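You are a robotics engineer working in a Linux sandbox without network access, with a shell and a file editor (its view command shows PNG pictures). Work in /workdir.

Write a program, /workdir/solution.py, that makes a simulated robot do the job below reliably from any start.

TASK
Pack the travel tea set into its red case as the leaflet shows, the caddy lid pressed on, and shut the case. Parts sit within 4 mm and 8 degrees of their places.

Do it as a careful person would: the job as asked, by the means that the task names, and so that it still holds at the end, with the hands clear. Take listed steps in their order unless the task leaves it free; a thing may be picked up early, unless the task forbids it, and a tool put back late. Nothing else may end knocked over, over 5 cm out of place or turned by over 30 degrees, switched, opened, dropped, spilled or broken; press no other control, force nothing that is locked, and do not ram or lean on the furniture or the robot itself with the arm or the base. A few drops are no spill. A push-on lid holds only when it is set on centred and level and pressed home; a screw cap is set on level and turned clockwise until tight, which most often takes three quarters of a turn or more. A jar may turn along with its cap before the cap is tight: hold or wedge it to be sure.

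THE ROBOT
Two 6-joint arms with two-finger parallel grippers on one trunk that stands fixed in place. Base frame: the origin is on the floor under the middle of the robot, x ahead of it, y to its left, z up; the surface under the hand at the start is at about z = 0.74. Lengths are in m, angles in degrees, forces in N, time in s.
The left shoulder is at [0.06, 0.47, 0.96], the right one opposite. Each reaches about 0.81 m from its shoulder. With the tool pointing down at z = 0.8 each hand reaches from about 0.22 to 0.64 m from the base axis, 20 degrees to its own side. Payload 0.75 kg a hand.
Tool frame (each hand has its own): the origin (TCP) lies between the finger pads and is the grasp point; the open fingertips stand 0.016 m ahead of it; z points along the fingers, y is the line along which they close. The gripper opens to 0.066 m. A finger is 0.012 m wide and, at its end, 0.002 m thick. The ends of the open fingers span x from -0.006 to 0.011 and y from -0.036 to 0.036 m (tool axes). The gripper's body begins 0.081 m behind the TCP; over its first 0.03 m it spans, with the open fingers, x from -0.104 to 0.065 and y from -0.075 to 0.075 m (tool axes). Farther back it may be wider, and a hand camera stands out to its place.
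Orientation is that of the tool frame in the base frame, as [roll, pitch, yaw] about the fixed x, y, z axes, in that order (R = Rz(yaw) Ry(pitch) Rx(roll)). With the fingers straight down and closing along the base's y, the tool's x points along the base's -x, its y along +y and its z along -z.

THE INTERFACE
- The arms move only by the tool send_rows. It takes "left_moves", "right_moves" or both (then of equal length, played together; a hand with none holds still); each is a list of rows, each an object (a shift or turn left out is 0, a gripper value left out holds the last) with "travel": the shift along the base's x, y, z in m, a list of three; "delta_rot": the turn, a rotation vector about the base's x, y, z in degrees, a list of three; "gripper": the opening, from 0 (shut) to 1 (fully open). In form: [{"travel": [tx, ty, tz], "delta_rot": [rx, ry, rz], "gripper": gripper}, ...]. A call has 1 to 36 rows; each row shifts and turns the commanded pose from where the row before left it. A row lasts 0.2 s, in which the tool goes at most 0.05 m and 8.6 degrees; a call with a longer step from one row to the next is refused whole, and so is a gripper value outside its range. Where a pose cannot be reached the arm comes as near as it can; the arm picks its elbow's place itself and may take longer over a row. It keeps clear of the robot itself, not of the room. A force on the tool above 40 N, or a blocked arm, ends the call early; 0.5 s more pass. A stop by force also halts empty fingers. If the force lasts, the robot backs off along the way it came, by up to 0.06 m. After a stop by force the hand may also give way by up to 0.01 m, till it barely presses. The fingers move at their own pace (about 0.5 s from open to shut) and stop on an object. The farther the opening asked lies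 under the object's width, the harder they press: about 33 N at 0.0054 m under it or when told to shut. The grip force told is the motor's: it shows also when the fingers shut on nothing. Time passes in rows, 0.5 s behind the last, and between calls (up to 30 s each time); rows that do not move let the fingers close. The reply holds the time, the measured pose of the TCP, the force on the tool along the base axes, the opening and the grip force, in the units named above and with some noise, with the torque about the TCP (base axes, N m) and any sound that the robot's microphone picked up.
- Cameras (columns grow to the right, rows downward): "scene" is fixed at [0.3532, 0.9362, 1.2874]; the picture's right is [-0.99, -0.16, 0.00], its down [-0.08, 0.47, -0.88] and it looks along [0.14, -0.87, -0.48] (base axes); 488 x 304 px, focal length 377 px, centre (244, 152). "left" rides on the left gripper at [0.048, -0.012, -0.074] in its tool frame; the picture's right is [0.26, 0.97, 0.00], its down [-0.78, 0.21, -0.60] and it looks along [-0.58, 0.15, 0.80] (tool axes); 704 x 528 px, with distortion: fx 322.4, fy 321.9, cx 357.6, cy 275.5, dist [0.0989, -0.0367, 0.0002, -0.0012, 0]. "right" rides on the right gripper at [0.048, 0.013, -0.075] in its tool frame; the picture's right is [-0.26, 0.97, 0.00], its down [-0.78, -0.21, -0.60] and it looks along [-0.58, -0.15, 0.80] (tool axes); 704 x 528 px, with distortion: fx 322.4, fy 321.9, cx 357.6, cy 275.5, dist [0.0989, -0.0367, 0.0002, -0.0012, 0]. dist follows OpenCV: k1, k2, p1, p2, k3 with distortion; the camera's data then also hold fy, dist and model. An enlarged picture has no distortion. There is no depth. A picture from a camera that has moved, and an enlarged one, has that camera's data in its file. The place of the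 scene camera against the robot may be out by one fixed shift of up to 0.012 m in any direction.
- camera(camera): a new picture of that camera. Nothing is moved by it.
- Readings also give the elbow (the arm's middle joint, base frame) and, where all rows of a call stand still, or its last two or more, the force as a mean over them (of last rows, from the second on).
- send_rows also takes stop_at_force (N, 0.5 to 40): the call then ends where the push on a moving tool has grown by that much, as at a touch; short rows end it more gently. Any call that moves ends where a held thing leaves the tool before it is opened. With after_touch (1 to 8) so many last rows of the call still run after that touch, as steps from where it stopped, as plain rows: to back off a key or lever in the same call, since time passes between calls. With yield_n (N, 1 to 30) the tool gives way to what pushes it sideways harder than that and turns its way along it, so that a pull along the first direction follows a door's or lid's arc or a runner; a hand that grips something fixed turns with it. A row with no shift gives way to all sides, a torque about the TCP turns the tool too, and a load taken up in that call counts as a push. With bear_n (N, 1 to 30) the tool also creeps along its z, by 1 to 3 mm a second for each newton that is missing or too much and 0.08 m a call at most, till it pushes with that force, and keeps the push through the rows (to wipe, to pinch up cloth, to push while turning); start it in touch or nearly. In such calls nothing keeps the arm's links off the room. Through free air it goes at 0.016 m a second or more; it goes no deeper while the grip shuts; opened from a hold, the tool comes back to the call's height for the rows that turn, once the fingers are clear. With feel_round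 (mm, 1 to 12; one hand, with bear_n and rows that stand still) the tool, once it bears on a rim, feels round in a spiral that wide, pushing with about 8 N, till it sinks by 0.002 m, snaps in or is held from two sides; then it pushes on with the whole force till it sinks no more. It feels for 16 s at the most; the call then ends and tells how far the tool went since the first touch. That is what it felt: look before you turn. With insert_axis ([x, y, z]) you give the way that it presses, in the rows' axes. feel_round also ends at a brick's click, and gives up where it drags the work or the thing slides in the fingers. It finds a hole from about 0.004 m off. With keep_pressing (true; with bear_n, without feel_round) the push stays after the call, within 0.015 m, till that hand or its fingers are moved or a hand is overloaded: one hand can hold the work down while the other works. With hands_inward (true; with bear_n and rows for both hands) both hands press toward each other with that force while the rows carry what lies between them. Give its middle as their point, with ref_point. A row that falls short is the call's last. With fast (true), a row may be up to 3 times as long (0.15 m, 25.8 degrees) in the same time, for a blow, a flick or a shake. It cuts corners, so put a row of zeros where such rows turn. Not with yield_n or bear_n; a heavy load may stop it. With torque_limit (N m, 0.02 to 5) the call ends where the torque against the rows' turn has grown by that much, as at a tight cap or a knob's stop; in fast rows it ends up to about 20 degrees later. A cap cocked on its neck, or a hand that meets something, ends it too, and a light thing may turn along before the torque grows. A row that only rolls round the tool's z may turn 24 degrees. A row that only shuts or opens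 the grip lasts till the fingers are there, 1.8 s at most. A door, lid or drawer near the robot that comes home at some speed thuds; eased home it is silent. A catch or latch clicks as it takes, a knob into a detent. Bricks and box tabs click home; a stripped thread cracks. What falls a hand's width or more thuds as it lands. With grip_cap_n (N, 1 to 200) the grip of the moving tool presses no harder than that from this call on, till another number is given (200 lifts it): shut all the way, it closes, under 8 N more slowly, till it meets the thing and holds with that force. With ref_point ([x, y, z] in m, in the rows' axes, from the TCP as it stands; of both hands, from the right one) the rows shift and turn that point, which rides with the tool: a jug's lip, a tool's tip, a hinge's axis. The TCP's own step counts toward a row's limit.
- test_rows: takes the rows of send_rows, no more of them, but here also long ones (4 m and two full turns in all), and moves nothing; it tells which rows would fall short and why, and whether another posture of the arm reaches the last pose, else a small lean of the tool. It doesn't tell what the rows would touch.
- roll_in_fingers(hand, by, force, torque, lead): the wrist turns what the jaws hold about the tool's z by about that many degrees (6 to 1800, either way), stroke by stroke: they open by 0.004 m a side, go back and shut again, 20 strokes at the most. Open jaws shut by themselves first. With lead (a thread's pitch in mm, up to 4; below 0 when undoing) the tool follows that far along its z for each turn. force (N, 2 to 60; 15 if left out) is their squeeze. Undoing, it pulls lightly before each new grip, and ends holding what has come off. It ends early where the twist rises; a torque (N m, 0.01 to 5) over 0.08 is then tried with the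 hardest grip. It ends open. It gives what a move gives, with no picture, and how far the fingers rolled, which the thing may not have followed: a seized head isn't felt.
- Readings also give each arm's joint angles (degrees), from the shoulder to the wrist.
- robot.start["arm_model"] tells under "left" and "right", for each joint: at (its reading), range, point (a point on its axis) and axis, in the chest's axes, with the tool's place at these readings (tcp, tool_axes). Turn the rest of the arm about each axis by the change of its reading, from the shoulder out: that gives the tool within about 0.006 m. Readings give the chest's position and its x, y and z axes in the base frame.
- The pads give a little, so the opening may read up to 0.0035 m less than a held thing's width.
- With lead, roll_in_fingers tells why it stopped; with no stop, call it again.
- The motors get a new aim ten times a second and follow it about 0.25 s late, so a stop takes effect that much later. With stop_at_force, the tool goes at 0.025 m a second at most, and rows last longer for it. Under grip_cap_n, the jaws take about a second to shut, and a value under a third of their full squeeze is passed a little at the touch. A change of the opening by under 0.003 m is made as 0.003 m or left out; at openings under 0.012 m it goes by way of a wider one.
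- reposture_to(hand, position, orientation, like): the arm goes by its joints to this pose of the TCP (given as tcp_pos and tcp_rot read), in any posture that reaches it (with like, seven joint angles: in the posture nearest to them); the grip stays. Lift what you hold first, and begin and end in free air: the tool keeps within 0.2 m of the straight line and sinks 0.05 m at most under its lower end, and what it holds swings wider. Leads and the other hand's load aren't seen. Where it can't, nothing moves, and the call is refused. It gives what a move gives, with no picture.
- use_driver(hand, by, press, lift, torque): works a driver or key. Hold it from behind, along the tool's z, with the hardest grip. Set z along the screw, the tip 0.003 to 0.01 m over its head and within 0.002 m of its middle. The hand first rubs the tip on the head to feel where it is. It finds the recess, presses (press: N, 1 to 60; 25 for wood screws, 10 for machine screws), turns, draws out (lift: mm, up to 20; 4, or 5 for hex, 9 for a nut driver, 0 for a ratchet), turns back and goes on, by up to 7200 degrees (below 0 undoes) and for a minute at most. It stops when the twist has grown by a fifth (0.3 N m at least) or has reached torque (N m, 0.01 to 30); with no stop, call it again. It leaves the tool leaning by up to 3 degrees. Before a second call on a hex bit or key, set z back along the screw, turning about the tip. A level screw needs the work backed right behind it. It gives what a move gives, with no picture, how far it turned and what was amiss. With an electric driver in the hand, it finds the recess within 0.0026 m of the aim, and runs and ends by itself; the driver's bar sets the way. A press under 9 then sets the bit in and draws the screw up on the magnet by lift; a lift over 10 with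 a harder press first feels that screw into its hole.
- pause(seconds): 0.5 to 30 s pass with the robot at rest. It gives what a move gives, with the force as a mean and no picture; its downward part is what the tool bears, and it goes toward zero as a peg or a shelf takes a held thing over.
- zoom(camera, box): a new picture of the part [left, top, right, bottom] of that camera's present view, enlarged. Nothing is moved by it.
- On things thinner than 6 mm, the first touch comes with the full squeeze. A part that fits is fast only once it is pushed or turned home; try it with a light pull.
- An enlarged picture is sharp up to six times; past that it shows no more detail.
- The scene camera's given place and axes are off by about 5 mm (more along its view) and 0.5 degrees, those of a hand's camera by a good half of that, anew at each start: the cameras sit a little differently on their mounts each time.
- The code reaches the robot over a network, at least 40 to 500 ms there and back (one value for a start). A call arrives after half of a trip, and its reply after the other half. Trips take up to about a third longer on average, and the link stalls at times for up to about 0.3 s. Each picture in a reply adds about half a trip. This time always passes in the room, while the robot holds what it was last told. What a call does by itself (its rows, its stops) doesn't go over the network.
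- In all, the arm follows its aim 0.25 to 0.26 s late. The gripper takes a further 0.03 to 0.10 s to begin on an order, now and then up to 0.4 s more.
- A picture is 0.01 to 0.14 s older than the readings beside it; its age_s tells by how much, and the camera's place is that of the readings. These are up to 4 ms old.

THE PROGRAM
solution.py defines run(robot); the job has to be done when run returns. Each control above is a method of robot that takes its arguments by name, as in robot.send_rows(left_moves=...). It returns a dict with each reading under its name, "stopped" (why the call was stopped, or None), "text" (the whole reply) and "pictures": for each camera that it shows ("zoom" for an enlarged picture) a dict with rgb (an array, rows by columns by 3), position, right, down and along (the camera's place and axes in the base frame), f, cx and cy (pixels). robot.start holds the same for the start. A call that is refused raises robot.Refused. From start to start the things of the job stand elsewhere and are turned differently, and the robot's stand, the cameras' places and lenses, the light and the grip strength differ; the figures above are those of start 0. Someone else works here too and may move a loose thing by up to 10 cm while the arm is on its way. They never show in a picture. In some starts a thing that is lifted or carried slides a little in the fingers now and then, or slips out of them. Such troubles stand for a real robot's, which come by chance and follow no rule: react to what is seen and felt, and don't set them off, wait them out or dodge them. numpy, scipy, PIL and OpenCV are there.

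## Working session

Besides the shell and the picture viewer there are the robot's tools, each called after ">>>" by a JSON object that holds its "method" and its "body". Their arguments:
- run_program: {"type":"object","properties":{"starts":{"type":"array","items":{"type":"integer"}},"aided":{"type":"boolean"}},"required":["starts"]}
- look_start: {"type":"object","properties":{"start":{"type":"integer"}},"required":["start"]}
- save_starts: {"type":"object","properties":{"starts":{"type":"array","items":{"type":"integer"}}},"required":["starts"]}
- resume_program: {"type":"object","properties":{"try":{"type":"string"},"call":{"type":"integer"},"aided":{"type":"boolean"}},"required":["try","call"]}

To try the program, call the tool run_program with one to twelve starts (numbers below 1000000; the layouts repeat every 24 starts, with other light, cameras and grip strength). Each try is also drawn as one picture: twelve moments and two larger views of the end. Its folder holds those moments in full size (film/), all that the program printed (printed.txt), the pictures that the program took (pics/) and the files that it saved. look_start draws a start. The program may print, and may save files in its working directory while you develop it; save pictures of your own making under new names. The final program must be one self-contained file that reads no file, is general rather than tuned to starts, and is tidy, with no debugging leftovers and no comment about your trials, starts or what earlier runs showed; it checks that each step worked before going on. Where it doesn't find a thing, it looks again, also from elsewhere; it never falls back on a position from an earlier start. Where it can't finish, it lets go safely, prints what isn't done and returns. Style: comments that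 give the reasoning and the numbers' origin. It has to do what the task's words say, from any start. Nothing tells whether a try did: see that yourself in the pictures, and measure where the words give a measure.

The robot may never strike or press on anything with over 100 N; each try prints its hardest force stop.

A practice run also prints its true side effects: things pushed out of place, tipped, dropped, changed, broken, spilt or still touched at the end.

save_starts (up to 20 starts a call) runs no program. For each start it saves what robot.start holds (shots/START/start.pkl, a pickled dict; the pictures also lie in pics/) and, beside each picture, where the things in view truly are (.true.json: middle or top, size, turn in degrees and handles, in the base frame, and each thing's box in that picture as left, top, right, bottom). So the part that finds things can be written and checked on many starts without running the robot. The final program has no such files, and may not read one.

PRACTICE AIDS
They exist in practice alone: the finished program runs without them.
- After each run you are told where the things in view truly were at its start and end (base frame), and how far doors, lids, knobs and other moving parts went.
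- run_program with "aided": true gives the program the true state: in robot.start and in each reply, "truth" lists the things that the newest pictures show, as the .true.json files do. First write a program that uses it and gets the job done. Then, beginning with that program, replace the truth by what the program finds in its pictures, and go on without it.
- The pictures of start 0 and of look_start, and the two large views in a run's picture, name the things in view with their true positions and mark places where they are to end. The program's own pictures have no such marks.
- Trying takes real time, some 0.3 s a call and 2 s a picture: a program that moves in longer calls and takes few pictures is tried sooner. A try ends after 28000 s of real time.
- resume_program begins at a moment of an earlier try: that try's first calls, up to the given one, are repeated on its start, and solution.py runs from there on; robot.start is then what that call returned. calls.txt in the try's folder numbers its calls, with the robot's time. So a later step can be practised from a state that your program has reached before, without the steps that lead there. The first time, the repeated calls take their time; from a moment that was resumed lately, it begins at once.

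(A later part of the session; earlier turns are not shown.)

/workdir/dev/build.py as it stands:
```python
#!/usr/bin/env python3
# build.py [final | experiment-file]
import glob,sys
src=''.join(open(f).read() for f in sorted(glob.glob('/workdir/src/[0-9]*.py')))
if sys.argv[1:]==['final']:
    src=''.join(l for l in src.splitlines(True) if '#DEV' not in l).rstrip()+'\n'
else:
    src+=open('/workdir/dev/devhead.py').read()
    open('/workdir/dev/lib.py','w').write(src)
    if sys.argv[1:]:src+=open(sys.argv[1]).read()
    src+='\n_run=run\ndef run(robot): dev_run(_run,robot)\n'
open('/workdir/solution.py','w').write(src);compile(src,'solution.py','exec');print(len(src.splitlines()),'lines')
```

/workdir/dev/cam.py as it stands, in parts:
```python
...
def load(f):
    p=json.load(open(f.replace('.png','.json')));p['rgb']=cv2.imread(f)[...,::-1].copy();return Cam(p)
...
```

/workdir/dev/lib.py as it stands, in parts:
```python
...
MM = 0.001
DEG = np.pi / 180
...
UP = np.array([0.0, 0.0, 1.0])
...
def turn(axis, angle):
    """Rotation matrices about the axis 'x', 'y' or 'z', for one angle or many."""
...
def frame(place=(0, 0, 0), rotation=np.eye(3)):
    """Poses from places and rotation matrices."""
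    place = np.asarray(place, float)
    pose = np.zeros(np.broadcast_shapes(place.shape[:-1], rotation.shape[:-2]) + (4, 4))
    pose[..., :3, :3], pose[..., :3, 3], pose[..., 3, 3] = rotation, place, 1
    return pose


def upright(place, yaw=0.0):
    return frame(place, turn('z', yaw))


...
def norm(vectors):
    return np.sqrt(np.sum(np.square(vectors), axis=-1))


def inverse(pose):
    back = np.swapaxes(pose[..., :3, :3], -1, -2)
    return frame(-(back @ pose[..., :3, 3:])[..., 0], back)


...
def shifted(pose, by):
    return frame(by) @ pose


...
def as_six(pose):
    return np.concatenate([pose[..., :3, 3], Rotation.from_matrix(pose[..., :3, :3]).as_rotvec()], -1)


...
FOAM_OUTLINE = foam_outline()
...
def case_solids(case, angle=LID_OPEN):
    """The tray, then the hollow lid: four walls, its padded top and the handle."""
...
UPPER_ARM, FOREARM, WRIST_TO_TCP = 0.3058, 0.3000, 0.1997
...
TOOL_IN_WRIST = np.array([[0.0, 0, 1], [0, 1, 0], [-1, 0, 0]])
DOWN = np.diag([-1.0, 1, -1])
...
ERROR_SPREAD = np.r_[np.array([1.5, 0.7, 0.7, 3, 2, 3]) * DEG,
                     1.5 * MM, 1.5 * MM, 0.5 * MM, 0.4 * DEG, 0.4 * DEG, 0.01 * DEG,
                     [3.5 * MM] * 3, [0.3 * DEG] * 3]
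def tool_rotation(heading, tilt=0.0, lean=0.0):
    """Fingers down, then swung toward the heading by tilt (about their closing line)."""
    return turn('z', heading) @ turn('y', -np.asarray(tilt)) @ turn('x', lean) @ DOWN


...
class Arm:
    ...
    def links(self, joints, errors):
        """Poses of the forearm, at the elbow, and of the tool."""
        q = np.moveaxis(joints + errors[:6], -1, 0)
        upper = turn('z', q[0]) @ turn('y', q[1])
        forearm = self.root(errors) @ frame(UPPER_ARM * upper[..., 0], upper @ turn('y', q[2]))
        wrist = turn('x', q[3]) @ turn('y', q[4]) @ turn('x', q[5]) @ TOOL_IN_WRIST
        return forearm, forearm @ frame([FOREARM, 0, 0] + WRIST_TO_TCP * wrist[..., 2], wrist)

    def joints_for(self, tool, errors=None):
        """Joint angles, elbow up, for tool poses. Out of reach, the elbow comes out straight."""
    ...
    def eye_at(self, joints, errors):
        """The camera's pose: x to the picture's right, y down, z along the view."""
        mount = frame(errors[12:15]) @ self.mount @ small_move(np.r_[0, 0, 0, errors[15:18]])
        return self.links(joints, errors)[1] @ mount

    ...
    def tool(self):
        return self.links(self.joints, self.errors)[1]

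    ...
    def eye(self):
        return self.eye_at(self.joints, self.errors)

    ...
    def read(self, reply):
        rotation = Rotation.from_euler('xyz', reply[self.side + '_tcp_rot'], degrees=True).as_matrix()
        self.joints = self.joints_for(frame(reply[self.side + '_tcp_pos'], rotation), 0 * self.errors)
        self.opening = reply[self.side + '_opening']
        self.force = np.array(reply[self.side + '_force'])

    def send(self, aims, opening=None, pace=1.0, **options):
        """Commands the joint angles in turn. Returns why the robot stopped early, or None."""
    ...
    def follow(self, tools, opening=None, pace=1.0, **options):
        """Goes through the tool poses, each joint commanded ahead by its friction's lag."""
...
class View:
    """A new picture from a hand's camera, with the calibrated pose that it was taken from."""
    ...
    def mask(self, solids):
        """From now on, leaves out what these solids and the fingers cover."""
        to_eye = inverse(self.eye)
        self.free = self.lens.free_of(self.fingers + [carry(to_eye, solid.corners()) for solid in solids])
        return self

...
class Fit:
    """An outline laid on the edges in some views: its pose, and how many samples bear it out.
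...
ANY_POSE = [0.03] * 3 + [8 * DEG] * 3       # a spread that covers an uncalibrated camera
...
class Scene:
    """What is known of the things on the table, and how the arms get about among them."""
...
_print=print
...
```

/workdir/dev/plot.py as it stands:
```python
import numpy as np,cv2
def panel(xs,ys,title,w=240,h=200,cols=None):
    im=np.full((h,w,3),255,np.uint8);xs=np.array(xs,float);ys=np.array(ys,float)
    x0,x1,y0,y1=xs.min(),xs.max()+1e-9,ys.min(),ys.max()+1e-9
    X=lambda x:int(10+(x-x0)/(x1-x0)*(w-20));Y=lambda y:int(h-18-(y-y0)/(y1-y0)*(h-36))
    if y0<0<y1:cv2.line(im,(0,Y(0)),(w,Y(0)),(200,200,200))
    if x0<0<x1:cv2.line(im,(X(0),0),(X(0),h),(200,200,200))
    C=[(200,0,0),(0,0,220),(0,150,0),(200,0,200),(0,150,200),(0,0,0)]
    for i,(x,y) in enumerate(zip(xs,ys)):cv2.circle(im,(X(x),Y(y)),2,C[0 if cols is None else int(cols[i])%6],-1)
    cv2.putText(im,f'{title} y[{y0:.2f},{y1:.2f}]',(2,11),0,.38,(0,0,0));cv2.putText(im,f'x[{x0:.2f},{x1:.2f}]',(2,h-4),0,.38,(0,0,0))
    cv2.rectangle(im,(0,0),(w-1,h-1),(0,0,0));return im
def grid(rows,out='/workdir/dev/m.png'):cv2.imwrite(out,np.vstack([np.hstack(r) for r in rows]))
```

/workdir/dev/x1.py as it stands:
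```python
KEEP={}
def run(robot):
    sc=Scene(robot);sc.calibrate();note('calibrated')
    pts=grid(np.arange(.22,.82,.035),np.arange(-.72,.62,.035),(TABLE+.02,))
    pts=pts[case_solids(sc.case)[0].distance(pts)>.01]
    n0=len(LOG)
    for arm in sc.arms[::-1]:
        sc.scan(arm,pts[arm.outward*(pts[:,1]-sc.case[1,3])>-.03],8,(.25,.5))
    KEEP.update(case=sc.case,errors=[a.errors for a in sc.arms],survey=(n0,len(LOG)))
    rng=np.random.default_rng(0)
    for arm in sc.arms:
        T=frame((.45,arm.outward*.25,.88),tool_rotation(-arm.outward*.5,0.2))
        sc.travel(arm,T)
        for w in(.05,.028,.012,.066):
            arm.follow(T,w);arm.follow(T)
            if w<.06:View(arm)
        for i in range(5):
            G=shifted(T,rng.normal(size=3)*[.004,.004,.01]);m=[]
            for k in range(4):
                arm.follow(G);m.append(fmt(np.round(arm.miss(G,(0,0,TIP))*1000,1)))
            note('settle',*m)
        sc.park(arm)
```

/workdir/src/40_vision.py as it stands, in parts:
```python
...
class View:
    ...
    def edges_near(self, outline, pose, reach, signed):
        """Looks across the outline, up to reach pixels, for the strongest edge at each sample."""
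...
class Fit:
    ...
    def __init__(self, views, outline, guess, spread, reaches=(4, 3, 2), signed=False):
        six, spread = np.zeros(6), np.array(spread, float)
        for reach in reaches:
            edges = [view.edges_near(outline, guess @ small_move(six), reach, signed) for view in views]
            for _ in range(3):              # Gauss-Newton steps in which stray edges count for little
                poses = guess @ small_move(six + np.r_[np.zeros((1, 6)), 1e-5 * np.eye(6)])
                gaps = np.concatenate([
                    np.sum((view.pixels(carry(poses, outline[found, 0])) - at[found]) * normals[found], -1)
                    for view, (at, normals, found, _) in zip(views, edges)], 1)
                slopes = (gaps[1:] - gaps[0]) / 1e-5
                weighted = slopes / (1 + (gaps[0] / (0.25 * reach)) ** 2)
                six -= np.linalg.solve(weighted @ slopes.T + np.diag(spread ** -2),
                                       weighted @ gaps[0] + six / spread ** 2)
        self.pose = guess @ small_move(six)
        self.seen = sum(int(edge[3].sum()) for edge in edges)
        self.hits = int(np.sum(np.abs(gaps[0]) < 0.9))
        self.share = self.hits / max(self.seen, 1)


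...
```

```bash
cd /workdir/dev && cat > replay.py <<'EOF'
# offline replay of a run's pictures as View objects
import glob,pickle,cv2,numpy as np,re
import lib
from lib import *
class Fake:
    Refused=Exception
    def __init__(s,start): s.start=start;s.rgb=None
    def camera(s,camera): return {'pictures':{camera:{'rgb':s.rgb}}}
class Replay:
    def __init__(s,folder):
        s.folder=folder=folder if '/' in folder else '/workdir/runs/'+folder
        s.start,s.log,s.keep=pickle.load(open(folder+'/log.pkl','rb'))
        for c,p in s.start['pictures'].items(): p['rgb']=cv2.imread(f'{folder}/pics/000_{c}.png')[...,::-1].copy()
        s.robot=Fake(s.start);s.scene=Scene(s.robot)
        s.arm={a.side:a for a in s.scene.arms}
        files=sorted((f for f in glob.glob(folder+'/pics/*.png') if '/000_' not in f),key=lambda f:int(re.findall(r'/(\d+)_\w+\.png',f)[0]))
        calls=[i for i,(n,k,o) in enumerate(s.log) if n in('camera','zoom')]
        s.file=dict(zip(calls,files));s.calls=calls
        if s.keep and 'errors' in s.keep:
            for a,e in zip(s.scene.arms,s.keep['errors']):a.errors=np.r_[e,np.zeros(len(a.errors)-len(e))]
            s.scene.case=s.keep['case']
    def reading(s,i):
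        for j in range(i,-1,-1):
            if 'left_tcp_pos' in s.log[j][2]:return s.log[j][2]
        return s.start
    def view(s,i):
        arm=s.arm[s.log[i][1]['camera']];arm.read(s.reading(i))
        s.robot.rgb=cv2.imread(s.file[i])[...,::-1].copy()
        v=View(arm);v.rgb=s.robot.rgb;v.call=i;v.opening=arm.opening;return v
    def truth(s,lo=0,hi=None):
        out=[]
        for n,k,o in s.log[lo:hi]:
            for t in o.get('truth',[]):
                if not any(u['name']==t['name'] and np.allclose(u['centre'],t['centre'],atol=.004) for u in out):out.append(t)
        return out
def bright(v,g=.6): return (255*(v.rgb[...,::-1]/255)**g).astype(np.uint8).copy()
EOF
cat > t9.py <<'EOF'
from replay import *
import sys
np.set_printoptions(precision=1,suppress=True,linewidth=200)
D={}
for n in (0,5,14,15,16,17):
    R=Replay(f'008_start{n}');sc=R.scene;S=[]
    for i in R.calls:
        if i>=R.keep['survey'][1]:break
        v=R.view(i).mask(case_solids(sc.case)[1:])
        f=Fit([v],FOAM_OUTLINE,sc.case,ANY_POSE,(8,5,3,3,2),signed=True)
        if f.hits>150 and f.share>.7:
            S.append((v.arm.side,v.joints,inverse(v.eye)@f.pose,f.hits,i))
            if n==0:lib._print(i,v.arm.side[0],f.hits,round(f.share,2),as_six(inverse(sc.case)@f.pose)/[MM,MM,MM,.1*DEG,.1*DEG,.1*DEG],v.joints/DEG,round(norm(v.eye[:3,3]-sc.case[:3,3]),2),R.log[i][2]['pictures'][v.arm.side]['age_s'])
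    D[n]=S
    lib._print(n,len(S),[a.errors/np.r_[[DEG]*6,[MM]*3,[DEG]*3,[MM]*3,[DEG]*3] for a in sc.arms])
pickle.dump(D,open('S8.pkl','wb'))
R=Replay('008_start0');lib._print(R.log[3][2]['text']);lib._print(R.log[5][2]['pictures'])
EOF
python3 t9.py
```

```text
2 r 354 0.95 [-0.9  1.2  0.9  4.1 -0.5  1. ] [ 54.8 -45.1  23.4  -0.1 112.   55. ] 0.42 0.043
5 r 355 0.93 [ 0.1 -0.3  0.8  1.4 -0.2 -0.6] [  8.6 -68.7  73.9  42.   88.6  40.6] 0.42 0.047
7 r 370 0.97 [ 0.1  0.5 -1.2  0.2  0.9 -3. ] [  19.6 -112.6  127.5   39.    49.4  -12.8] 0.43 0.018
9 r 358 0.97 [ 0.1  0.1 -0.   1.3 -0.7 -1.7] [ 75.1 -88.4  97.  -30.8  78.5 -51.8] 0.44 0.032
11 r 343 0.99 [-0.2  0.5  0.4  0.4  0.3  2. ] [ 66.9 -30.9  33.8 -22.8 106.5  -8.5] 0.29 0.031
13 r 343 0.96 [ 0.1 -0.3  0.4  1.6  2.2  1.1] [  23.9  -38.4   27.8   21.2  101.8 -124.9] 0.35 0.025
15 r 344 0.9 [ 0.4 -0.   1.2 -0.5 -2.1 -0.4] [ -11.6  -84.1   96.9   37.8   75.2 -146.2] 0.5 0.036
17 r 371 0.98 [-0.8  0.  -0.7 -0.6 -0.2  0.4] [ 78.  -42.   32.  -22.5 101.9 132.7] 0.43 0.021
19 r 342 0.95 [-0.2 -0.3  0.7 -4.4  0.4 -1.5] [  76.7 -101.4  109.1  -22.9   58.8  118.3] 0.45 0.046
21 r 372 0.97 [-0.2 -0.4 -0.  -0.4  0.8  0.5] [ 79.9 -58.2  55.2 -31.6 103.5 -27.7] 0.45 0.023
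23 r 346 0.9 [ 0.4 -1.   0.2 -1.6 -1.1  0.8] [ -2.4 -50.9  42.5  29.9 110.7 -71. ] 0.51 0.045
26 l 350 0.91 [-0.5 -0.5  0.3 -2.3 -2.3 -1.5] [-63.5 -50.9  28.6  -2.3  92.1 -82.9] 0.48 0.02
29 l 335 0.88 [ 0.1 -0.1 -1.2 -2.2  0.2 -0.3] [-82.2 -38.6  39.9  28.7  76.3 -85.2] 0.38 0.041
31 l 308 0.92 [-1.1  0.4 -1.2  3.1  0.2  0.6] [-36.4 -42.   45.7 -35.9  68.4 -69.4] 0.34 0.037
33 l 321 0.85 [ 0.8  0.4 -0.3  1.2  0.6  1.7] [-31.2 -74.1  93.3 -43.   57.8  52.4] 0.45 0.046
35 l 317 0.83 [-0.1 -0.9  0.9 -2.9  1.4 -0.1] [-20.6 -40.   37.5 -38.3  96.9  52.4] 0.47 0.047
37 l 313 0.82 [ 1.1 -0.2  0.7 -3.  -0.8 -0.3] [-24.7 -39.4  34.  -31.   86.6 108.1] 0.45 0.039
39 l 337 0.88 [ 1.  -0.8  1.5  2.9 -0.8 -0.6] [-77.  -60.4  54.4  34.6  83.1  66.5] 0.48 0.045
41 l 337 0.88 [-0.7  0.   0.6  4.1  0.5 -1. ] [-75.4 -42.7  30.2  34.8  93.6  63.6] 0.43 0.025
43 l 344 0.91 [-0.6  0.3  0.2  5.1  0.5  1.4] [-75.1 -65.   79.6  37.4  57.9  60.4] 0.4 0.034
45 l 318 0.83 [-0.6  0.7 -0.4 -1.7  0.8 -0.1] [-27.7 -41.3  29.6 -25.9  88.3 123.5] 0.46 0.041
47 l 313 0.86 [ 0.3 -0.3  0.8 -4.2 -0.6 -0.3] [ -84.2  -41.9   36.6   25.7   75.6 -116.3] 0.44 0.039
75 r 212 0.98 [-0.5 -1.   1.1 -0.   1.9  0.2] [ 54.  -72.9  82.4   1.8 103.2 -17.5] 0.41 0.04
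79 r 225 0.91 [-0.2 -0.9 -0.   5.2 -0.8 -2.2] [ -17.7 -101.7  104.2   28.4   98.    -6.1] 0.56 0.023
0 24 [array([ 1.3, -0.2,  0.1, -4.4,  1.8, -2.5,  0.1,  1.8, -0.4, -0.5, -0. ,  0. , -0.4, -3.4,  1. ,  0.1,  0.1,  0.1]), array([-0.3,  0.6, -0.1,  0.9,  2. ,  0.5,  0.2, -1.8, -1. , -0.3, -0.4, -0. ,  6.8, -2. , -6.4,  0.1, -0. ,  0. ])]
5 25 [array([ 0.6,  0.3, -0.3, -1.4,  0.8,  0.5, -0.1,  1.2, -1.2,  0.1, -0.2,  0. ,  0.4, -0.8,  3.4,  0.1, -0.1, -0.1]), array([ 0.3,  0.2, -0.2,  0.2,  2.3, -1.7,  0.2, -1.5, -0.8, -0.2, -0.1,  0. ,  1.8, -2.3, -2.6, -0.5,  0.3,  0.2])]
14 25 [array([-0.6,  0.3, -0.4,  2.8,  0.7,  2.6,  0. , -0.9,  0.1,  0.4, -0. , -0. , -1.1,  1. ,  1.7, -0. ,  0.3,  0.2]), array([ 0.6,  0.9, -0.2, -1. ,  1.3,  4.4,  0.2,  0.6, -1.1, -0.9, -0.4,  0. ,  0.9,  1.8,  2.2,  0. ,  0.3,  0.3])]
15 25 [array([-0.2, -0.1, -0.1,  1.1,  2.5, -0.6,  0.2, -0.7, -0.2,  0.2,  0.3, -0. , -1.1, -2.6,  3.9, -0.1,  0.2,  0.2]), array([-0.1, -0.3, -0.1,  0.7,  3.2,  0.3,  0.2,  0.7,  0.2, -0.1,  0.6, -0. , -3.2, -1.6,  0.5,  0.3,  0.3,  0.2])]
16 26 [array([-2.3, -0.2, -0.4,  4.1,  1.5,  0.8,  0.3, -1.3, -0.1,  0.2,  0.1, -0. , -3.8, -3. ,  3.3, -0.2,  0. ,  0.1]), array([-0.7,  0.1,  0. , -0.7, -4.5, -1.5, -0.4,  2.4,  0.6, -0.2,  0. , -0. ,  1.3,  1.1, -2. ,  0. ,  0. , -0. ])]
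17 29 [array([ 1.1, -0.2,  0.4, -2.8, -1.2, -1.3, -0.1,  0.5, -0.6, -0. , -0.1,  0. , -0.9, -1.7, -1.1,  0. , -0. , -0. ]), array([-0. , -0.1,  0.9, -0.3, -1.8, -0.2,  0. , -0.5, -0.7, -0.4, -0.5, -0. , -2.1, -0.3,  3.6, -0.4, -0. , -0. ])]
clock: 6.4
left_tcp_pos: [0.2982, 0.5376, 1.0795]
left_tcp_rot: [-179.9, 0.4, 179.9]
left_force: [8.5, 2.1, 3.2]
left_torque: [0.12, -0.22, -0.02]
left_opening: 0.066
left_finger_force: 0.1
left_joint angles: [-16.0, -21.2, 0.0, 107.7, 0.2, 93.2, -16.1]
left_elbow: [0.009, 0.4552, 1.261]
right_tcp_pos: [0.3449, -0.0666, 1.0881]
right_tcp_rot: [-179.7, -0.1, 179.8]
right_force: [-10.5, -14.3, -8.6]
right_torque: [0.2, -0.03, 0.09]
right_opening: 0.066
right_finger_force: 0.0
right_joint angles: [54.8, 33.8, 0.0, 34.3, -0.1, 112.2, 54.9]
right_elbow: [0.1851, -0.293, 1.1758]
left joints allow a turn about the tool's z of: [160.0, -190.0]
chest position: [0.0001, -0.0003, 0.9601]
chest axes: [[1.0, 0.0, 0.0], [0.0, 1.0, 0.0], [0.0, 0.0, 1.0]]
{'right': {'position': array([ 0.4, -0.3,  1.2]), 'right': array([0.8, 0.5, 0.3]), 'down': array([ 0.6, -0.8, -0. ]), 'along': array([ 0.2,  0.2, -0.9]), 'f': 322.4, 'cx': 357.6, 'cy': 275.5, 'fy': 321.9, 'dist': array([ 0.1, -0. ,  0. , -0. ,  0. ]), 'model': 'radial', 'age_s': 0.047}}
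```

```bash
cd /workdir/dev && cat > t10.py <<'EOF'
from replay import *
import plot
np.set_printoptions(precision=2,suppress=True,linewidth=200)
D=pickle.load(open('S8.pkl','rb'))
def axes(arm,q):
    # joint axes & points, hand com
    q=q+arm.errors[:6]
    up=turn('z',q[0])@turn('y',q[1]);el=UPPER_ARM*up[:,0];fo=up@turn('y',q[2]);wr=el+FOREARM*fo[:,0]
    r3=fo@turn('x',q[3]);r4=r3@turn('y',q[4]);T=r4@turn('x',q[5])@TOOL_IN_WRIST
    ax=[UP,up[:,1],fo[:,1],fo[:,0],r3[:,1],r4[:,0]];pt=[0*el,0*el,el,wr,wr,wr]
    return ax,pt,T,wr
rows=[];ALL=[]
for n,S in D.items():
    R=Replay(f'008_start{n}');sc=R.scene
    for arm in sc.arms:
        own=[s for s in S if s[0]==arm.side];J=np.array([s[1] for s in own]);A=np.array([s[2] for s in own])
        for s in own:
            # true joints from seen pose
            eye=sc.case@inverse(s[2]);mount=inverse(arm.links(s[1],arm.errors)[1])@arm.eye_at(s[1],arm.errors)
            dq=(arm.joints_for(eye@inverse(mount))-s[1])/DEG
            ax,pt,T,wr=axes(arm,s[1]);com=wr+T@[-.005,0,.09]
            tq=np.array([np.dot(a,np.cross(com-p,-UP)) for a,p in zip(ax,pt)])
            # last direction
            i=s[4]-1
            while arm.side+'_moves' not in R.log[i][1]:i-=1
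            row=R.log[i][1][arm.side+'_moves'][-1]
            P=arm.links(s[1],0*arm.errors)[1];Q=frame(P[:3,3]-row['travel'],Rotation.from_rotvec(-np.array(row['delta_rot']),degrees=True).as_matrix()@P[:3,:3])
            d=(s[1]-arm.joints_for(Q,0*arm.errors))/DEG
            ALL.append((dq,tq,d,s[1]/DEG,len(rows)))
        rows.append(0)
dq,tq,d,q,c=map(np.array,zip(*ALL))
dq=np.clip(dq,-1,1)
plot.grid([[plot.panel(tq[:,j],dq[:,j],f'dq{j} v torque',cols=c) for j in range(6)],[plot.panel(d[:,j],dq[:,j],f'dq{j} v dir',cols=c) for j in range(6)],[plot.panel(q[:,j],dq[:,j],f'dq{j} v q',cols=c) for j in range(6)]])
EOF
python3 t10.py
```

```text
(no output)
```

View /workdir/dev/m.png

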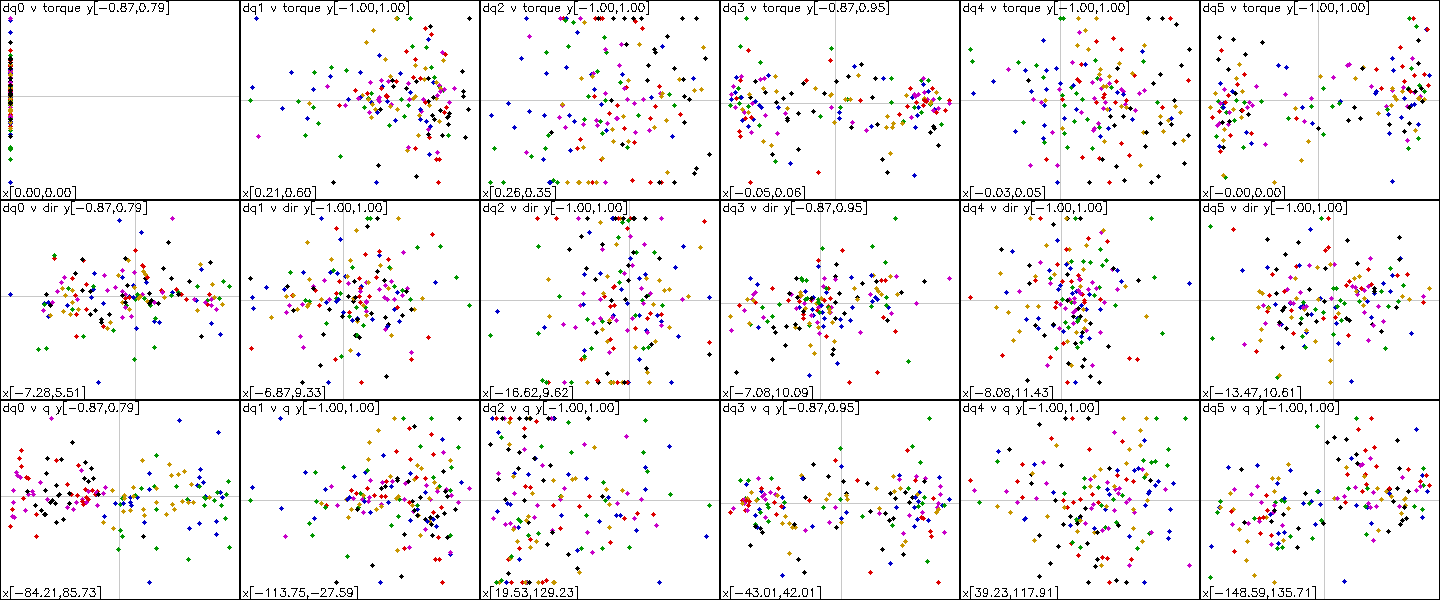

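```bash
cd /workdir/dev && python3 - <<'EOF'
import re
p='/workdir/src/40_vision.py';s=open(p).read()
s=s.replace("""                six -= np.linalg.solve(weighted @ slopes.T + np.diag(spread ** -2),
                                       weighted @ gaps[0] + six / spread ** 2)
""","""                # Doubt is the pose's covariance if each sample were a pixel off.
                self.doubt = np.linalg.inv(weighted @ slopes.T + np.diag(spread ** -2))
                six -= self.doubt @ (weighted @ gaps[0] + six / spread ** 2)
""")
open(p,'w').write(s)
EOF
./build.py x1.py && cat > t11.py <<'EOF'
from replay import *
import os
np.set_printoptions(precision=2,suppress=True,linewidth=200)
if not os.path.exists('S8b.pkl'):
  D={}
  for n in (0,5,14,15,16,17):
    R=Replay(f'008_start{n}');sc=R.scene;S=[]
    for i in R.calls:
        if i>=R.keep['survey'][1]:break
        v=R.view(i).mask(case_solids(sc.case)[1:])
        f=Fit([v],FOAM_OUTLINE,sc.case,ANY_POSE,(8,5,3,3,2),signed=True)
        if f.hits>150 and f.share>.7:
            arm=v.arm;j=i-1
            while arm.side+'_moves' not in R.log[j][1]:j-=1
            row=R.log[j][1][arm.side+'_moves'][-1]
            P=arm.links(v.joints,0*arm.errors)[1];Q=frame(P[:3,3]-row['travel'],Rotation.from_rotvec(-np.array(row['delta_rot']),degrees=True).as_matrix()@P[:3,:3])
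            d=(v.joints-arm.joints_for(Q,0*arm.errors))/DEG
            at,nr,found,_=v.edges_near(FOAM_OUTLINE,f.pose,2,True)
            S.append((v.arm.side,v.joints,inverse(v.eye)@f.pose,f.doubt,d,(at[found],nr[found],np.flatnonzero(found))))
    D[n]=S
  pickle.dump(D,open('S8b.pkl','wb'))
D=pickle.load(open('S8b.pkl','rb'))
def torque(q):
    up=turn('z',q[0])@turn('y',q[1]);el=UPPER_ARM*up[:,0];fo=up@turn('y',q[2]);wr=el+FOREARM*fo[:,0]
    r3=fo@turn('x',q[3]);r4=r3@turn('y',q[4]);T=r4@turn('x',q[5])@TOOL_IN_WRIST
    ax=[UP,up[:,1],fo[:,1],fo[:,0],r3[:,1],r4[:,0]];pt=[0*el,0*el,el,wr,wr,wr];com=wr+T@[-.005,0,.09]
    return np.array([np.dot(a,np.cross(com-p,-UP)) for a,p in zip(ax,pt)])
A=[]
for n,S in D.items():
    R=Replay(f'008_start{n}')
    for arm in R.scene.arms:
        own=[s for s in S if s[0]==arm.side]
        J,M,C,d=(np.array([s[k] for s in own]) for k in(1,2,3,4))
        W=np.linalg.inv(np.linalg.cholesky(C*.5**2+np.diag(np.array([.15*MM]*3+[.04*DEG]*3)**2)))
        A.append((n,arm,R.scene.case,J,M,W,np.tanh(d/.5),np.array([torque(q+arm.errors[:6]) for q in J])))
lib._print(np.sqrt(np.diag(C[3]))/[MM,MM,MM,DEG,DEG,DEG])
def solve(a,feat,sig):
    n,arm,case0,J,M,W,d,tq=a
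    def f(x):
        e=x[:18]*ERROR_SPREAD;case=case0@upright((x[18]*MM,x[19]*MM,0),x[20]*DEG)
        g=as_six(inverse(case)@arm.eye_at(J+feat(a)*x[21:27]*sig*DEG,e)@M)
        return np.r_[x[:18],x[21:27],x[18:21]/5,(W@g[...,None]).ravel()]
    r=least_squares(f,np.r_[arm.errors/ERROR_SPREAD,np.zeros(9)]);return r
for name,feat in(('none',lambda a:0*a[6]),('dir',lambda a:a[6]),('torque',lambda a:a[7]/[1,.5,.3,.05,.05,.005]),('signtq',lambda a:np.tanh(a[7]/[1,.5,.3,.005,.005,.001]))):
    rs=[solve(a,feat,.3) for a in A]
    lib._print(name,np.array([np.sqrt(np.mean(r.fun[27:]**2)) for r in rs]),np.mean([r.x[21:27]*.3 for r in rs],0),np.std([r.x[21:27]*.3 for r in rs],0))
    if name=='none':
        E=np.array([r.x[:18]*ERROR_SPREAD for r in rs]);pickle.dump(E,open('E8.pkl','wb'))
        lib._print(E/np.r_[[DEG]*6,[MM]*3,[DEG]*3,[MM]*3,[DEG]*3])
EOF
python3 t11.py
```

```text
940 lines
[0.56 0.15 0.45 0.16 0.12 0.08]
none [2.32 2.91 1.81 3.09 1.43 1.89 2.09 1.77 2.36 3.28 4.14 3.27] [-0.  0.  0.  0.  0. -0.] [0. 0. 0. 0. 0. 0.]
[[ 1.27  0.   -0.04 -4.39  1.8  -2.33 -0.03  0.16 -0.25 -0.53 -0.13  0.   -0.55 -3.74  0.96  0.11  0.13  0.1 ]
 [-0.37  0.1   0.07  0.93  2.04  0.62  0.07 -0.17 -1.62 -0.07 -0.23 -0.    7.98 -1.38 -6.36 -0.02 -0.09 -0.07]
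 [ 0.68  0.25 -0.26 -1.36  0.79  0.66  0.04  0.13 -2.01  0.03 -0.29  0.    0.45 -0.4   3.11  0.08 -0.12 -0.08]
 [ 0.22  0.22 -0.13  0.15  2.28 -1.57  0.07 -0.06 -0.59 -0.27 -0.12  0.    1.69 -2.16 -1.99 -0.43  0.31  0.23]
 [-0.62  0.33 -0.39  2.8   0.7   2.54 -0.04 -0.09  0.72  0.37 -0.06 -0.   -0.98  0.98  2.42 -0.04  0.27  0.22]
 [ 0.58  0.76 -0.22 -1.04  1.31  4.21  0.01  0.05 -1.59 -0.82 -0.34  0.    1.1   1.46  2.22 -0.03  0.34  0.29]
 [-0.26  0.03 -0.21  1.1   2.53 -0.55 -0.   -0.04 -0.28  0.32  0.27 -0.   -0.98 -2.52  3.92 -0.09  0.23  0.18]
 [-0.05 -0.09 -0.22  0.68  3.19  0.3  -0.02  0.02  0.05 -0.22  0.52 -0.   -3.56 -2.01  0.17  0.3   0.34  0.28]
 [-2.11  0.04 -0.5   4.04  1.49  0.64  0.13 -0.21 -0.17  0.37  0.17 -0.   -3.66 -3.26  3.37 -0.22  0.05  0.06]
 [-0.61 -0.13  0.06 -0.68 -4.47 -1.46 -0.14  0.13  0.52 -0.1   0.12 -0.    1.88  1.56 -1.39 -0.07 -0.03 -0.05]
 [ 1.04 -0.87  0.58 -2.74 -1.26 -1.52 -0.13  0.02 -0.05 -0.17  0.32  0.   -1.19 -2.66  0.5   0.1   0.01  0.01]
 [-0.02 -0.53  1.11 -0.25 -1.7  -0.09  0.03 -0.03 -1.43 -0.37 -0.26 -0.   -1.88  0.34  4.42 -0.42 -0.06 -0.04]]
dir [2.21 2.12 1.32 1.71 1.38 1.72 1.93 1.54 2.21 2.45 2.59 2.4 ] [-0.01  0.01  0.05  0.08  0.04  0.03] [0.03 0.04 0.08 0.09 0.05 0.04]
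torque [2.12 2.78 1.72 2.71 1.26 1.84 1.99 1.67 2.29 3.02 3.84 3.03] [-0.   -0.18  0.08 -0.06 -0.02 -0.01] [0.   0.28 0.54 0.09 0.2  0.1 ]
signtq [2.18 2.68 1.78 2.38 1.34 1.83 1.91 1.69 2.31 3.01 3.8  3.16] [-0.   -0.24 -0.03 -0.04 -0.04 -0.01] [0.   0.43 0.47 0.1  0.13 0.03]
```

```bash
cd /workdir/dev && cat > t12.py <<'EOF'
from replay import *
np.set_printoptions(precision=2,suppress=True,linewidth=200)
R=Replay('008_start17')
for i in R.calls[:16]:
    side=R.log[i][1]['camera'];arm=R.arm[side];arm.read(R.reading(i));p=R.log[i][2]['pictures'][side]
    eye=frame(p['position'],Rotation.from_matrix(np.c_[p['right'],p['down'],p['along']]).as_matrix())
    q=arm.joints_for(eye@inverse(arm.mount),0*arm.errors)
    lib._print(i,(q-arm.joints)/DEG,(eye[:3,3]-arm.eye_at(arm.joints,0*arm.errors)[:3,3])/MM,p['age_s'],R.reading(i)[side+'_joint angles'],np.round(arm.joints/DEG,1))
lib._print([float(x) for x in p['position']],[float(x) for x in p['right']],R.reading(i)['left_tcp_pos'],R.reading(i)['left_tcp_rot'],R.log[i][2].keys(),R.log[i][2]['text'])
EOF
python3 t12.py
```

```text
2 [-0.02 -0.06  0.03  0.03 -0.09 -0.03] [-0.   -0.11  0.2 ] 0.022 [32.6, 10.2, 0.0, 71.6, 0.0, 98.2, 32.7] [ 32.6 -68.5  60.3  -0.   98.2  32.8]
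5 [-0.06  0.33 -0.63  0.01  0.29 -0.01] [0.82 0.23 0.19] 0.026 [54.2, 36.4, 0.0, 33.0, 10.1, 93.2, -37.2] [ 54.2 -42.3  21.8  10.2  93.2 -37.2]
7 [-0.04 -0.39  0.3   0.01 -0.27  0.07] [-0.74 -0.94  1.4 ] 0.032 [46.7, 18.5, 0.0, 40.6, 19.3, 110.0, 33.8] [ 46.8 -60.1  29.2  19.2 110.1  33.8]
9 [-0.11  0.2  -0.31  0.04  0.14 -0.1 ] [ 1.05 -0.15 -0.01] 0.014 [42.5, 20.2, 0.0, 51.0, 2.0, 102.5, -47.0] [ 42.5 -58.6  39.9   2.  102.4 -46.9]
11 [-0.02  0.19 -0.35 -0.12  0.14 -0.11] [0.6  0.08 0.23] 0.027 [45.9, 31.7, 0.0, 40.4, -19.9, 101.1, -47.1] [ 45.9 -47.1  29.2 -19.8 101.  -47.1]
13 [-0.14  0.19 -0.34  0.06  0.12 -0.29] [ 1.26 -0.34  0.3 ] 0.019 [40.4, 16.5, 0.0, 62.7, -22.7, 87.9, -68.1] [ 40.4 -62.3  51.4 -22.6  87.9 -68. ]
15 [-0.02  0.22 -0.34  0.37  0.09  0.03] [ 0.75  0.6  -0.04] 0.015 [4.2, 30.9, 0.0, 48.3, 29.3, 100.2, -60.5] [  4.2 -48.   37.2  29.3 100.1 -60.4]
17 [ 0.07  0.11 -0.22 -0.25 -0.02  0.02] [0.88 0.12 0.47] 0.025 [4.3, 7.9, 0.0, 90.5, 23.6, 61.6, -121.8] [   4.3  -70.9   79.3   23.6   61.6 -121.7]
19 [ 0.05  0.22 -0.52 -0.02  0.1   0.2 ] [0.59 0.61 0.65] 0.044 [10.8, 37.3, 0.0, 42.4, 37.6, 91.1, 72.5] [ 10.9 -41.6  31.4  37.5  90.9  72.5]
21 [ 0.14 -0.01  0.08 -0.11 -0.22  0.21] [ 0.04  1.04 -0.39] 0.021 [11.0, 23.1, 0.0, 66.2, 36.9, 73.0, 79.4] [ 11.  -55.6  54.9  36.8  73.   79.5]
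23 [ 0.01  0.18 -0.31 -0.13 -0.    0.07] [0.82 0.42 0.26] 0.031 [41.0, 22.5, 0.0, 52.0, 2.4, 78.9, 104.1] [ 41.  -56.3  40.8   2.4  78.9 104.1]
25 [ 0.02  0.02  0.17  0.13 -0.16  0.05] [ 0.02  0.3  -0.89] 0.035 [28.5, 3.7, 0.0, 83.0, 13.8, 62.3, 102.1] [ 28.6 -75.1  71.8  13.7  62.3 102.2]
27 [-0.15  0.23 -0.48  0.06  0.24 -0.2 ] [ 1.13 -0.45  0.31] 0.039 [48.9, 31.1, 0.0, 42.8, -24.5, 97.8, -64.8] [ 48.9 -47.6  31.5 -24.5  97.7 -64.7]
29 [ 0.03  0.26 -0.41  0.12  0.22  0.05] [1.08 0.64 0.16] 0.026 [3.6, 11.4, 0.0, 75.4, 20.4, 70.4, -134.4] [   3.6  -67.4   64.3   20.5   70.3 -134.4]
30 [-0.01 -0.06  0.02 -0.01  0.02 -0.01] [-0.28 -0.13  0.12] 0.03 [-16.1, -21.6, 0.0, 107.0, 0.5, 93.7, -16.2] [  16.2 -100.4   95.8   -0.5   93.6   16.3]
32 [-0.02  0.16 -0.37 -0.12  0.25  0.07] [-0.08 -0.45  0.24] 0.039 [44.2, 30.8, 0.0, 39.6, -16.1, 81.5, -94.0] [-44.2 -48.1  28.7  16.1  81.3  93.9]
[0.4981, 0.1579, 1.1904] [0.7075, -0.4925, 0.5068] [0.5132, 0.1058, 1.1191] [152.1, -17.0, 47.7] dict_keys(['stopped', 'text', 'taken', 'truth', 'pictures']) taken
```

```bash
cd /workdir/dev && cat > x2.py <<'EOF'
KEEP={}
def run(robot):
    sc=Scene(robot);arm=sc.arms[0]
    T=frame((.45,-.55,.9),tool_rotation(0,0.1))
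    arm.follow(frame((*arm.tool[:2,3],1.09),DOWN));arm.follow(shifted(T,(0,0,.15)));arm.follow(T)
    rng=np.random.default_rng(0);creep=[]
    for i in range(8):
        G=shifted(T,rng.normal(size=3)*(.03 if i<4 else .003));arm.follow(G);q=[arm.joints]
        for k in range(4):
            arm.read(robot.pause(seconds=.5 if k<3 else 2));q.append(arm.joints)
        creep.append(np.array(q)-arm.joints_for(G))
    KEEP['creep']=creep;tri=[]
    step=np.array([.04,.2,.12,.06,.06,.06])*DEG
    for s in [1]*14+[-1]*18+[1]*18:
        arm.send([arm.aim+s*step]);a=arm.joints;arm.read(robot.pause(seconds=.6));tri.append((arm.aim,a,arm.joints))
    KEEP['tri']=tri
EOF
./build.py x2.py
```

```text
934 lines
```

>>> {"method": "run_program", "body": {"starts": [0,17,5]}}

```text
start 0: the program ran to its end; ended at 162 s after 143 calls; force stops 0; side effects: none; picture: runs/009_start0/film.png
truly, at the start (base frame, m): tea case middle [0.438, -0.104, 0.756], turned -96.0 degrees; clay teapot middle [0.518, -0.385, 0.769], turned 83.0 degrees; infuser basket middle [0.633, 0.264, 0.762], turned -30.0 degrees; porcelain jug middle [0.423, 0.277, 0.774], turned -10.0 degrees; brass strainer middle [0.537, -0.533, 0.752], turned -65.0 degrees; small tea caddy middle [0.355, 0.192, 0.77], turned 179.0 degrees; caddy stopper middle [0.554, 0.441, 0.75], turned -139.0 degrees; small tea cup middle [0.529, 0.155, 0.758], turned -111.0 degrees; small tea cup middle [0.538, 0.291, 0.758], turned -4.0 degrees; small tea cup middle [0.403, -0.448, 0.758], turned 43.0 degrees; small tea cup middle [0.362, -0.351, 0.758], turned 74.0 degrees; bamboo tongs middle [0.412, 0.387, 0.748], turned -5.0 degrees; bamboo scoop middle [0.639, -0.421, 0.748], turned 52.0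 degrees; caddy lid middle [0.336, -0.537, 0.756], turned 107.0 degrees; tea case lid middle [0.631, -0.123, 0.874], turned to 102.0 degrees (shut 0.0, open 102.0)
truly, at the end (base frame, m): tea case middle [0.438, -0.104, 0.756], turned -96.0 degrees; clay teapot middle [0.518, -0.385, 0.769], turned 83.0 degrees; infuser basket middle [0.633, 0.264, 0.762], turned -30.0 degrees; teapot lid middle [0.683, -0.253, 0.752], turned 42.0 degrees; porcelain jug middle [0.423, 0.277, 0.774], turned -10.0 degrees; brass strainer middle [0.537, -0.533, 0.752], turned -65.0 degrees; small tea caddy middle [0.355, 0.192, 0.77], turned 179.0 degrees; caddy stopper middle [0.554, 0.441, 0.75], turned -139.0 degrees; small tea cup middle [0.529, 0.155, 0.758], turned -111.0 degrees; small tea cup middle [0.538, 0.291, 0.758], turned -4.0 degrees; small tea cup middle [0.403, -0.448, 0.758], turned 43.0 degrees; small tea cup middle [0.362, -0.351, 0.758], turned 74.0 degrees; bamboo tongs middle [0.412, 0.387, 0.748], turned -5.0 degrees; bamboo scoop middle [0.639, -0.421, 0.748], turned 52.0 degrees; caddy lid middle [0.336, -0.537, 0.756], turned 107.0 degrees
truly, parts that move: tea case lid turns from 0 (shut) to 102 (open) degrees: 102 at the start, 102 to 102 on the way, 102 at the end

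start 17: the program ran to its end; ended at 227 s after 143 calls; force stops 0; side effects: none; picture: runs/009_start17/film.png
truly, at the start (base frame, m): tea case middle [0.631, -0.121, 0.756], turned 100.0 degrees; clay teapot middle [0.412, -0.276, 0.769], turned 70.0 degrees; infuser basket middle [0.642, 0.107, 0.762], turned -109.0 degrees; teapot lid middle [0.515, -0.418, 0.752], turned 0.0 degrees; porcelain jug middle [0.403, 0.226, 0.774], turned 44.0 degrees; brass strainer middle [0.765, -0.362, 0.752], turned 41.0 degrees; small tea caddy middle [0.418, 0.046, 0.77], turned 90.0 degrees; caddy stopper middle [0.728, 0.224, 0.75], turned -65.0 degrees; small tea cup middle [0.492, 0.25, 0.758], turned 76.0 degrees; small tea cup middle [0.501, 0.101, 0.758], turned -73.0 degrees; small tea cup middle [0.496, -0.619, 0.758], turned -72.0 degrees; small tea cup middle [0.431, -0.424, 0.758], turned 111.0 degrees; bamboo tongs middle [0.643, 0.287, 0.748], turned -92.0 degrees; bamboo scoop middle [0.654, -0.434, 0.748], turned 70.0 degrees; caddy lid middle [0.578, -0.518, 0.756], turned -103.0 degrees; tea case lid middle [0.441, -0.153, 0.874], turned to 102.0 degrees (shut 0.0, open 102.0)
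truly, at the end (base frame, m): tea case middle [0.631, -0.121, 0.756], turned 100.0 degrees; clay teapot middle [0.412, -0.276, 0.769], turned 70.0 degrees; infuser basket middle [0.642, 0.107, 0.762], turned -109.0 degrees; teapot lid middle [0.515, -0.418, 0.752], turned 0.0 degrees; porcelain jug middle [0.403, 0.226, 0.774], turned 44.0 degrees; brass strainer middle [0.765, -0.362, 0.752], turned 41.0 degrees; small tea caddy middle [0.418, 0.046, 0.77], turned 90.0 degrees; caddy stopper middle [0.728, 0.224, 0.75], turned -65.0 degrees; small tea cup middle [0.492, 0.25, 0.758], turned 76.0 degrees; small tea cup middle [0.501, 0.101, 0.758], turned -73.0 degrees; small tea cup middle [0.496, -0.619, 0.758], turned -72.0 degrees; small tea cup middle [0.431, -0.424, 0.758], turned 111.0 degrees; bamboo tongs middle [0.643, 0.287, 0.748], turned -92.0 degrees; bamboo scoop middle [0.654, -0.434, 0.748], turned 70.0 degrees; caddy lid middle [0.578, -0.518, 0.756], turned -103.0 degrees; tea case lid middle [0.441, -0.153, 0.874], turned to 102.0 degrees (shut 0.0, open 102.0)
truly, parts that move: tea case lid turns from 0 (shut) to 102 (open) degrees: 102 at the start, 102 to 102 on the way, 102 at the end

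start 5: the program ran to its end; ended at 164 s after 143 calls; force stops 0; side effects: none; picture: runs/009_start5/film.png
truly, at the start (base frame, m): tea case middle [0.512, -0.039, 0.756], turned -86.0 degrees; clay teapot middle [0.283, -0.167, 0.769], turned -20.0 degrees; infuser basket middle [0.472, 0.274, 0.762], turned 38.0 degrees; teapot lid middle [0.331, -0.475, 0.752], turned 174.0 degrees; porcelain jug middle [0.368, 0.248, 0.774], turned 167.0 degrees; brass strainer middle [0.552, -0.479, 0.752], turned -153.0 degrees; small tea caddy middle [0.281, 0.232, 0.77], turned -31.0 degrees; caddy stopper middle [0.442, 0.46, 0.75], turned -5.0 degrees; small tea cup middle [0.569, 0.481, 0.758], turned -65.0 degrees; small tea cup middle [0.339, 0.105, 0.758], turned 164.0 degrees; small tea cup middle [0.697, -0.209, 0.758], turned -165.0 degrees; small tea cup middle [0.395, -0.328, 0.758], turned -99.0 degrees; bamboo tongs middle [0.477, 0.374, 0.748], turned 5.0 degrees; bamboo scoop middle [0.298, -0.294, 0.748], turned -67.0 degrees; caddy lid middle [0.512, -0.289, 0.756], turned 6.0 degrees; tea case lid middle [0.705, -0.026, 0.874], turned to 102.0 degrees (shut 0.0, open 102.0)
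truly, at the end (base frame, m): tea case middle [0.512, -0.039, 0.756], turned -86.0 degrees; clay teapot middle [0.283, -0.167, 0.769], turned -20.0 degrees; infuser basket middle [0.472, 0.274, 0.762], turned 38.0 degrees; teapot lid middle [0.331, -0.475, 0.752], turned 174.0 degrees; porcelain jug middle [0.368, 0.248, 0.774], turned 167.0 degrees; brass strainer middle [0.552, -0.479, 0.752], turned -153.0 degrees; small tea caddy middle [0.281, 0.232, 0.77], turned -31.0 degrees; caddy stopper middle [0.442, 0.46, 0.75], turned -5.0 degrees; small tea cup middle [0.569, 0.481, 0.758], turned -65.0 degrees; small tea cup middle [0.339, 0.105, 0.758], turned 164.0 degrees; small tea cup middle [0.395, -0.328, 0.758], turned -99.0 degrees; bamboo tongs middle [0.477, 0.374, 0.748], turned 5.0 degrees; caddy lid middle [0.512, -0.289, 0.756], turned 6.0 degrees
truly, parts that move: tea case lid turns from 0 (shut) to 102 (open) degrees: 102 at the start, 102 to 102 on the way, 102 at the end
```

```bash
cd /workdir/dev && cat > t13.py <<'EOF'
from replay import *
import plot
np.set_printoptions(precision=2,suppress=True,linewidth=200)
rows=[]
for n in (0,17,5):
    st,log,K=pickle.load(open(f'../runs/009_start{n}/log.pkl','rb'))
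    c=np.array(K['creep'])/DEG
    if n!=5:
      for i in (0,1,2,5,6,7): lib._print(n,i,c[i,0],c[i,1]-c[i,0],c[i,2]-c[i,1],c[i,4]-c[i,2])
    t=np.array(K['tri'])/DEG;t=t-t[0,2]
    rows.append([plot.panel(np.r_[t[:,0,j],t[:,0,j]],np.r_[t[:,1,j],t[:,2,j]],f'q{j} v aim',cols=[0]*len(t)+[1]*len(t),h=240) for j in range(6)])
plot.grid(rows)
EOF
python3 t13.py
```

```text
0 0 [ 0.23  0.25  0.17 -0.17 -0.21  0.11] [-0.04 -0.15 -0.03  0.06 -0.02 -0.07] [ 0.04 -0.01 -0.07 -0.12  0.06  0.11] [-0.07 -0.12 -0.01  0.06 -0.07 -0.1 ]
0 1 [-0.1   0.19 -0.08  0.11  0.25  0.14] [-0.    0.09  0.03  0.09 -0.   -0.05] [-0.01 -0.02  0.07  0.   -0.05 -0.01] [ 0.03 -0.01  0.12 -0.03 -0.01  0.05]
0 2 [ 0.01 -0.    0.24  0.02 -0.21 -0.21] [-0.01  0.13 -0.07  0.02 -0.16 -0.02] [ 0.01  0.04 -0.08 -0.    0.04  0.01] [ 0.02  0.06 -0.16 -0.11 -0.02  0.08]
0 5 [ 0.06  0.38 -0.15  0.02  0.11  0.04] [-0.    0.05 -0.12 -0.    0.07  0.  ] [ 0.01  0.   -0.07 -0.    0.07  0.01] [-0.07  0.03 -0.08  0.28  0.   -0.33]
0 6 [-0.1  -0.46  0.24 -0.18 -0.19  0.41] [-0.01 -0.05  0.01  0.04 -0.06 -0.13] [ 0.05  0.04 -0.1  -0.13  0.04  0.12] [-0.05 -0.14 -0.05  0.06 -0.01 -0.08]
0 7 [-0.04  0.24  0.56  0.25 -0.21 -0.4 ] [ 0.01  0.07 -0.01  0.   -0.06  0.  ] [ 0.01  0.02 -0.06 -0.    0.03  0.01] [-0.03  0.09 -0.15  0.03 -0.04 -0.04]
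17 0 [-0.21 -0.09  0.56  0.11 -0.41 -0.08] [ 0.04 -0.05 -0.21 -0.01  0.25  0.05] [-0.    0.01 -0.12 -0.    0.11 -0.  ] [-0.06 -0.17 -0.07  0.06  0.04 -0.08]
17 1 [ 0.11  0.23 -0.04  0.    0.05  0.4 ] [ 0.01  0.15  0.03 -0.03 -0.08  0.02] [-0.04  0.    0.06  0.12 -0.04 -0.11] [-0.03  0.08  0.09 -0.02 -0.07 -0.02]
17 2 [ 0.28  0.15 -0.28 -0.17  0.54 -0.12] [ 0.02  0.12 -0.15 -0.12 -0.08  0.19] [-0.    0.   -0.02  0.03 -0.08 -0.12] [-0.02  0.03 -0.16  0.02  0.04 -0.03]
17 5 [-0.34  0.09 -0.03  0.33  0.24 -0.52] [-0.01  0.05 -0.08  0.01  0.03 -0.12] [-0.01  0.03 -0.06  0.    0.03 -0.01] [-0.04  0.   -0.04  0.03 -0.06 -0.06]
17 6 [ 0.14 -0.18  0.4  -0.29 -0.04  0.1 ] [ 0.04  0.02 -0.03 -0.12 -0.01  0.11] [ 0.01  0.02 -0.06 -0.    0.03  0.01] [ 0.01  0.05 -0.05  0.02 -0.1  -0.01]
17 7 [-0.02 -0.04  0.3   0.05 -0.12  0.24] [-0.04  0.05 -0.1   0.12  0.07 -0.11] [ 0.01  0.02 -0.06 -0.    0.03  0.01] [-0.02  0.02 -0.06  0.02 -0.06  0.07]
```

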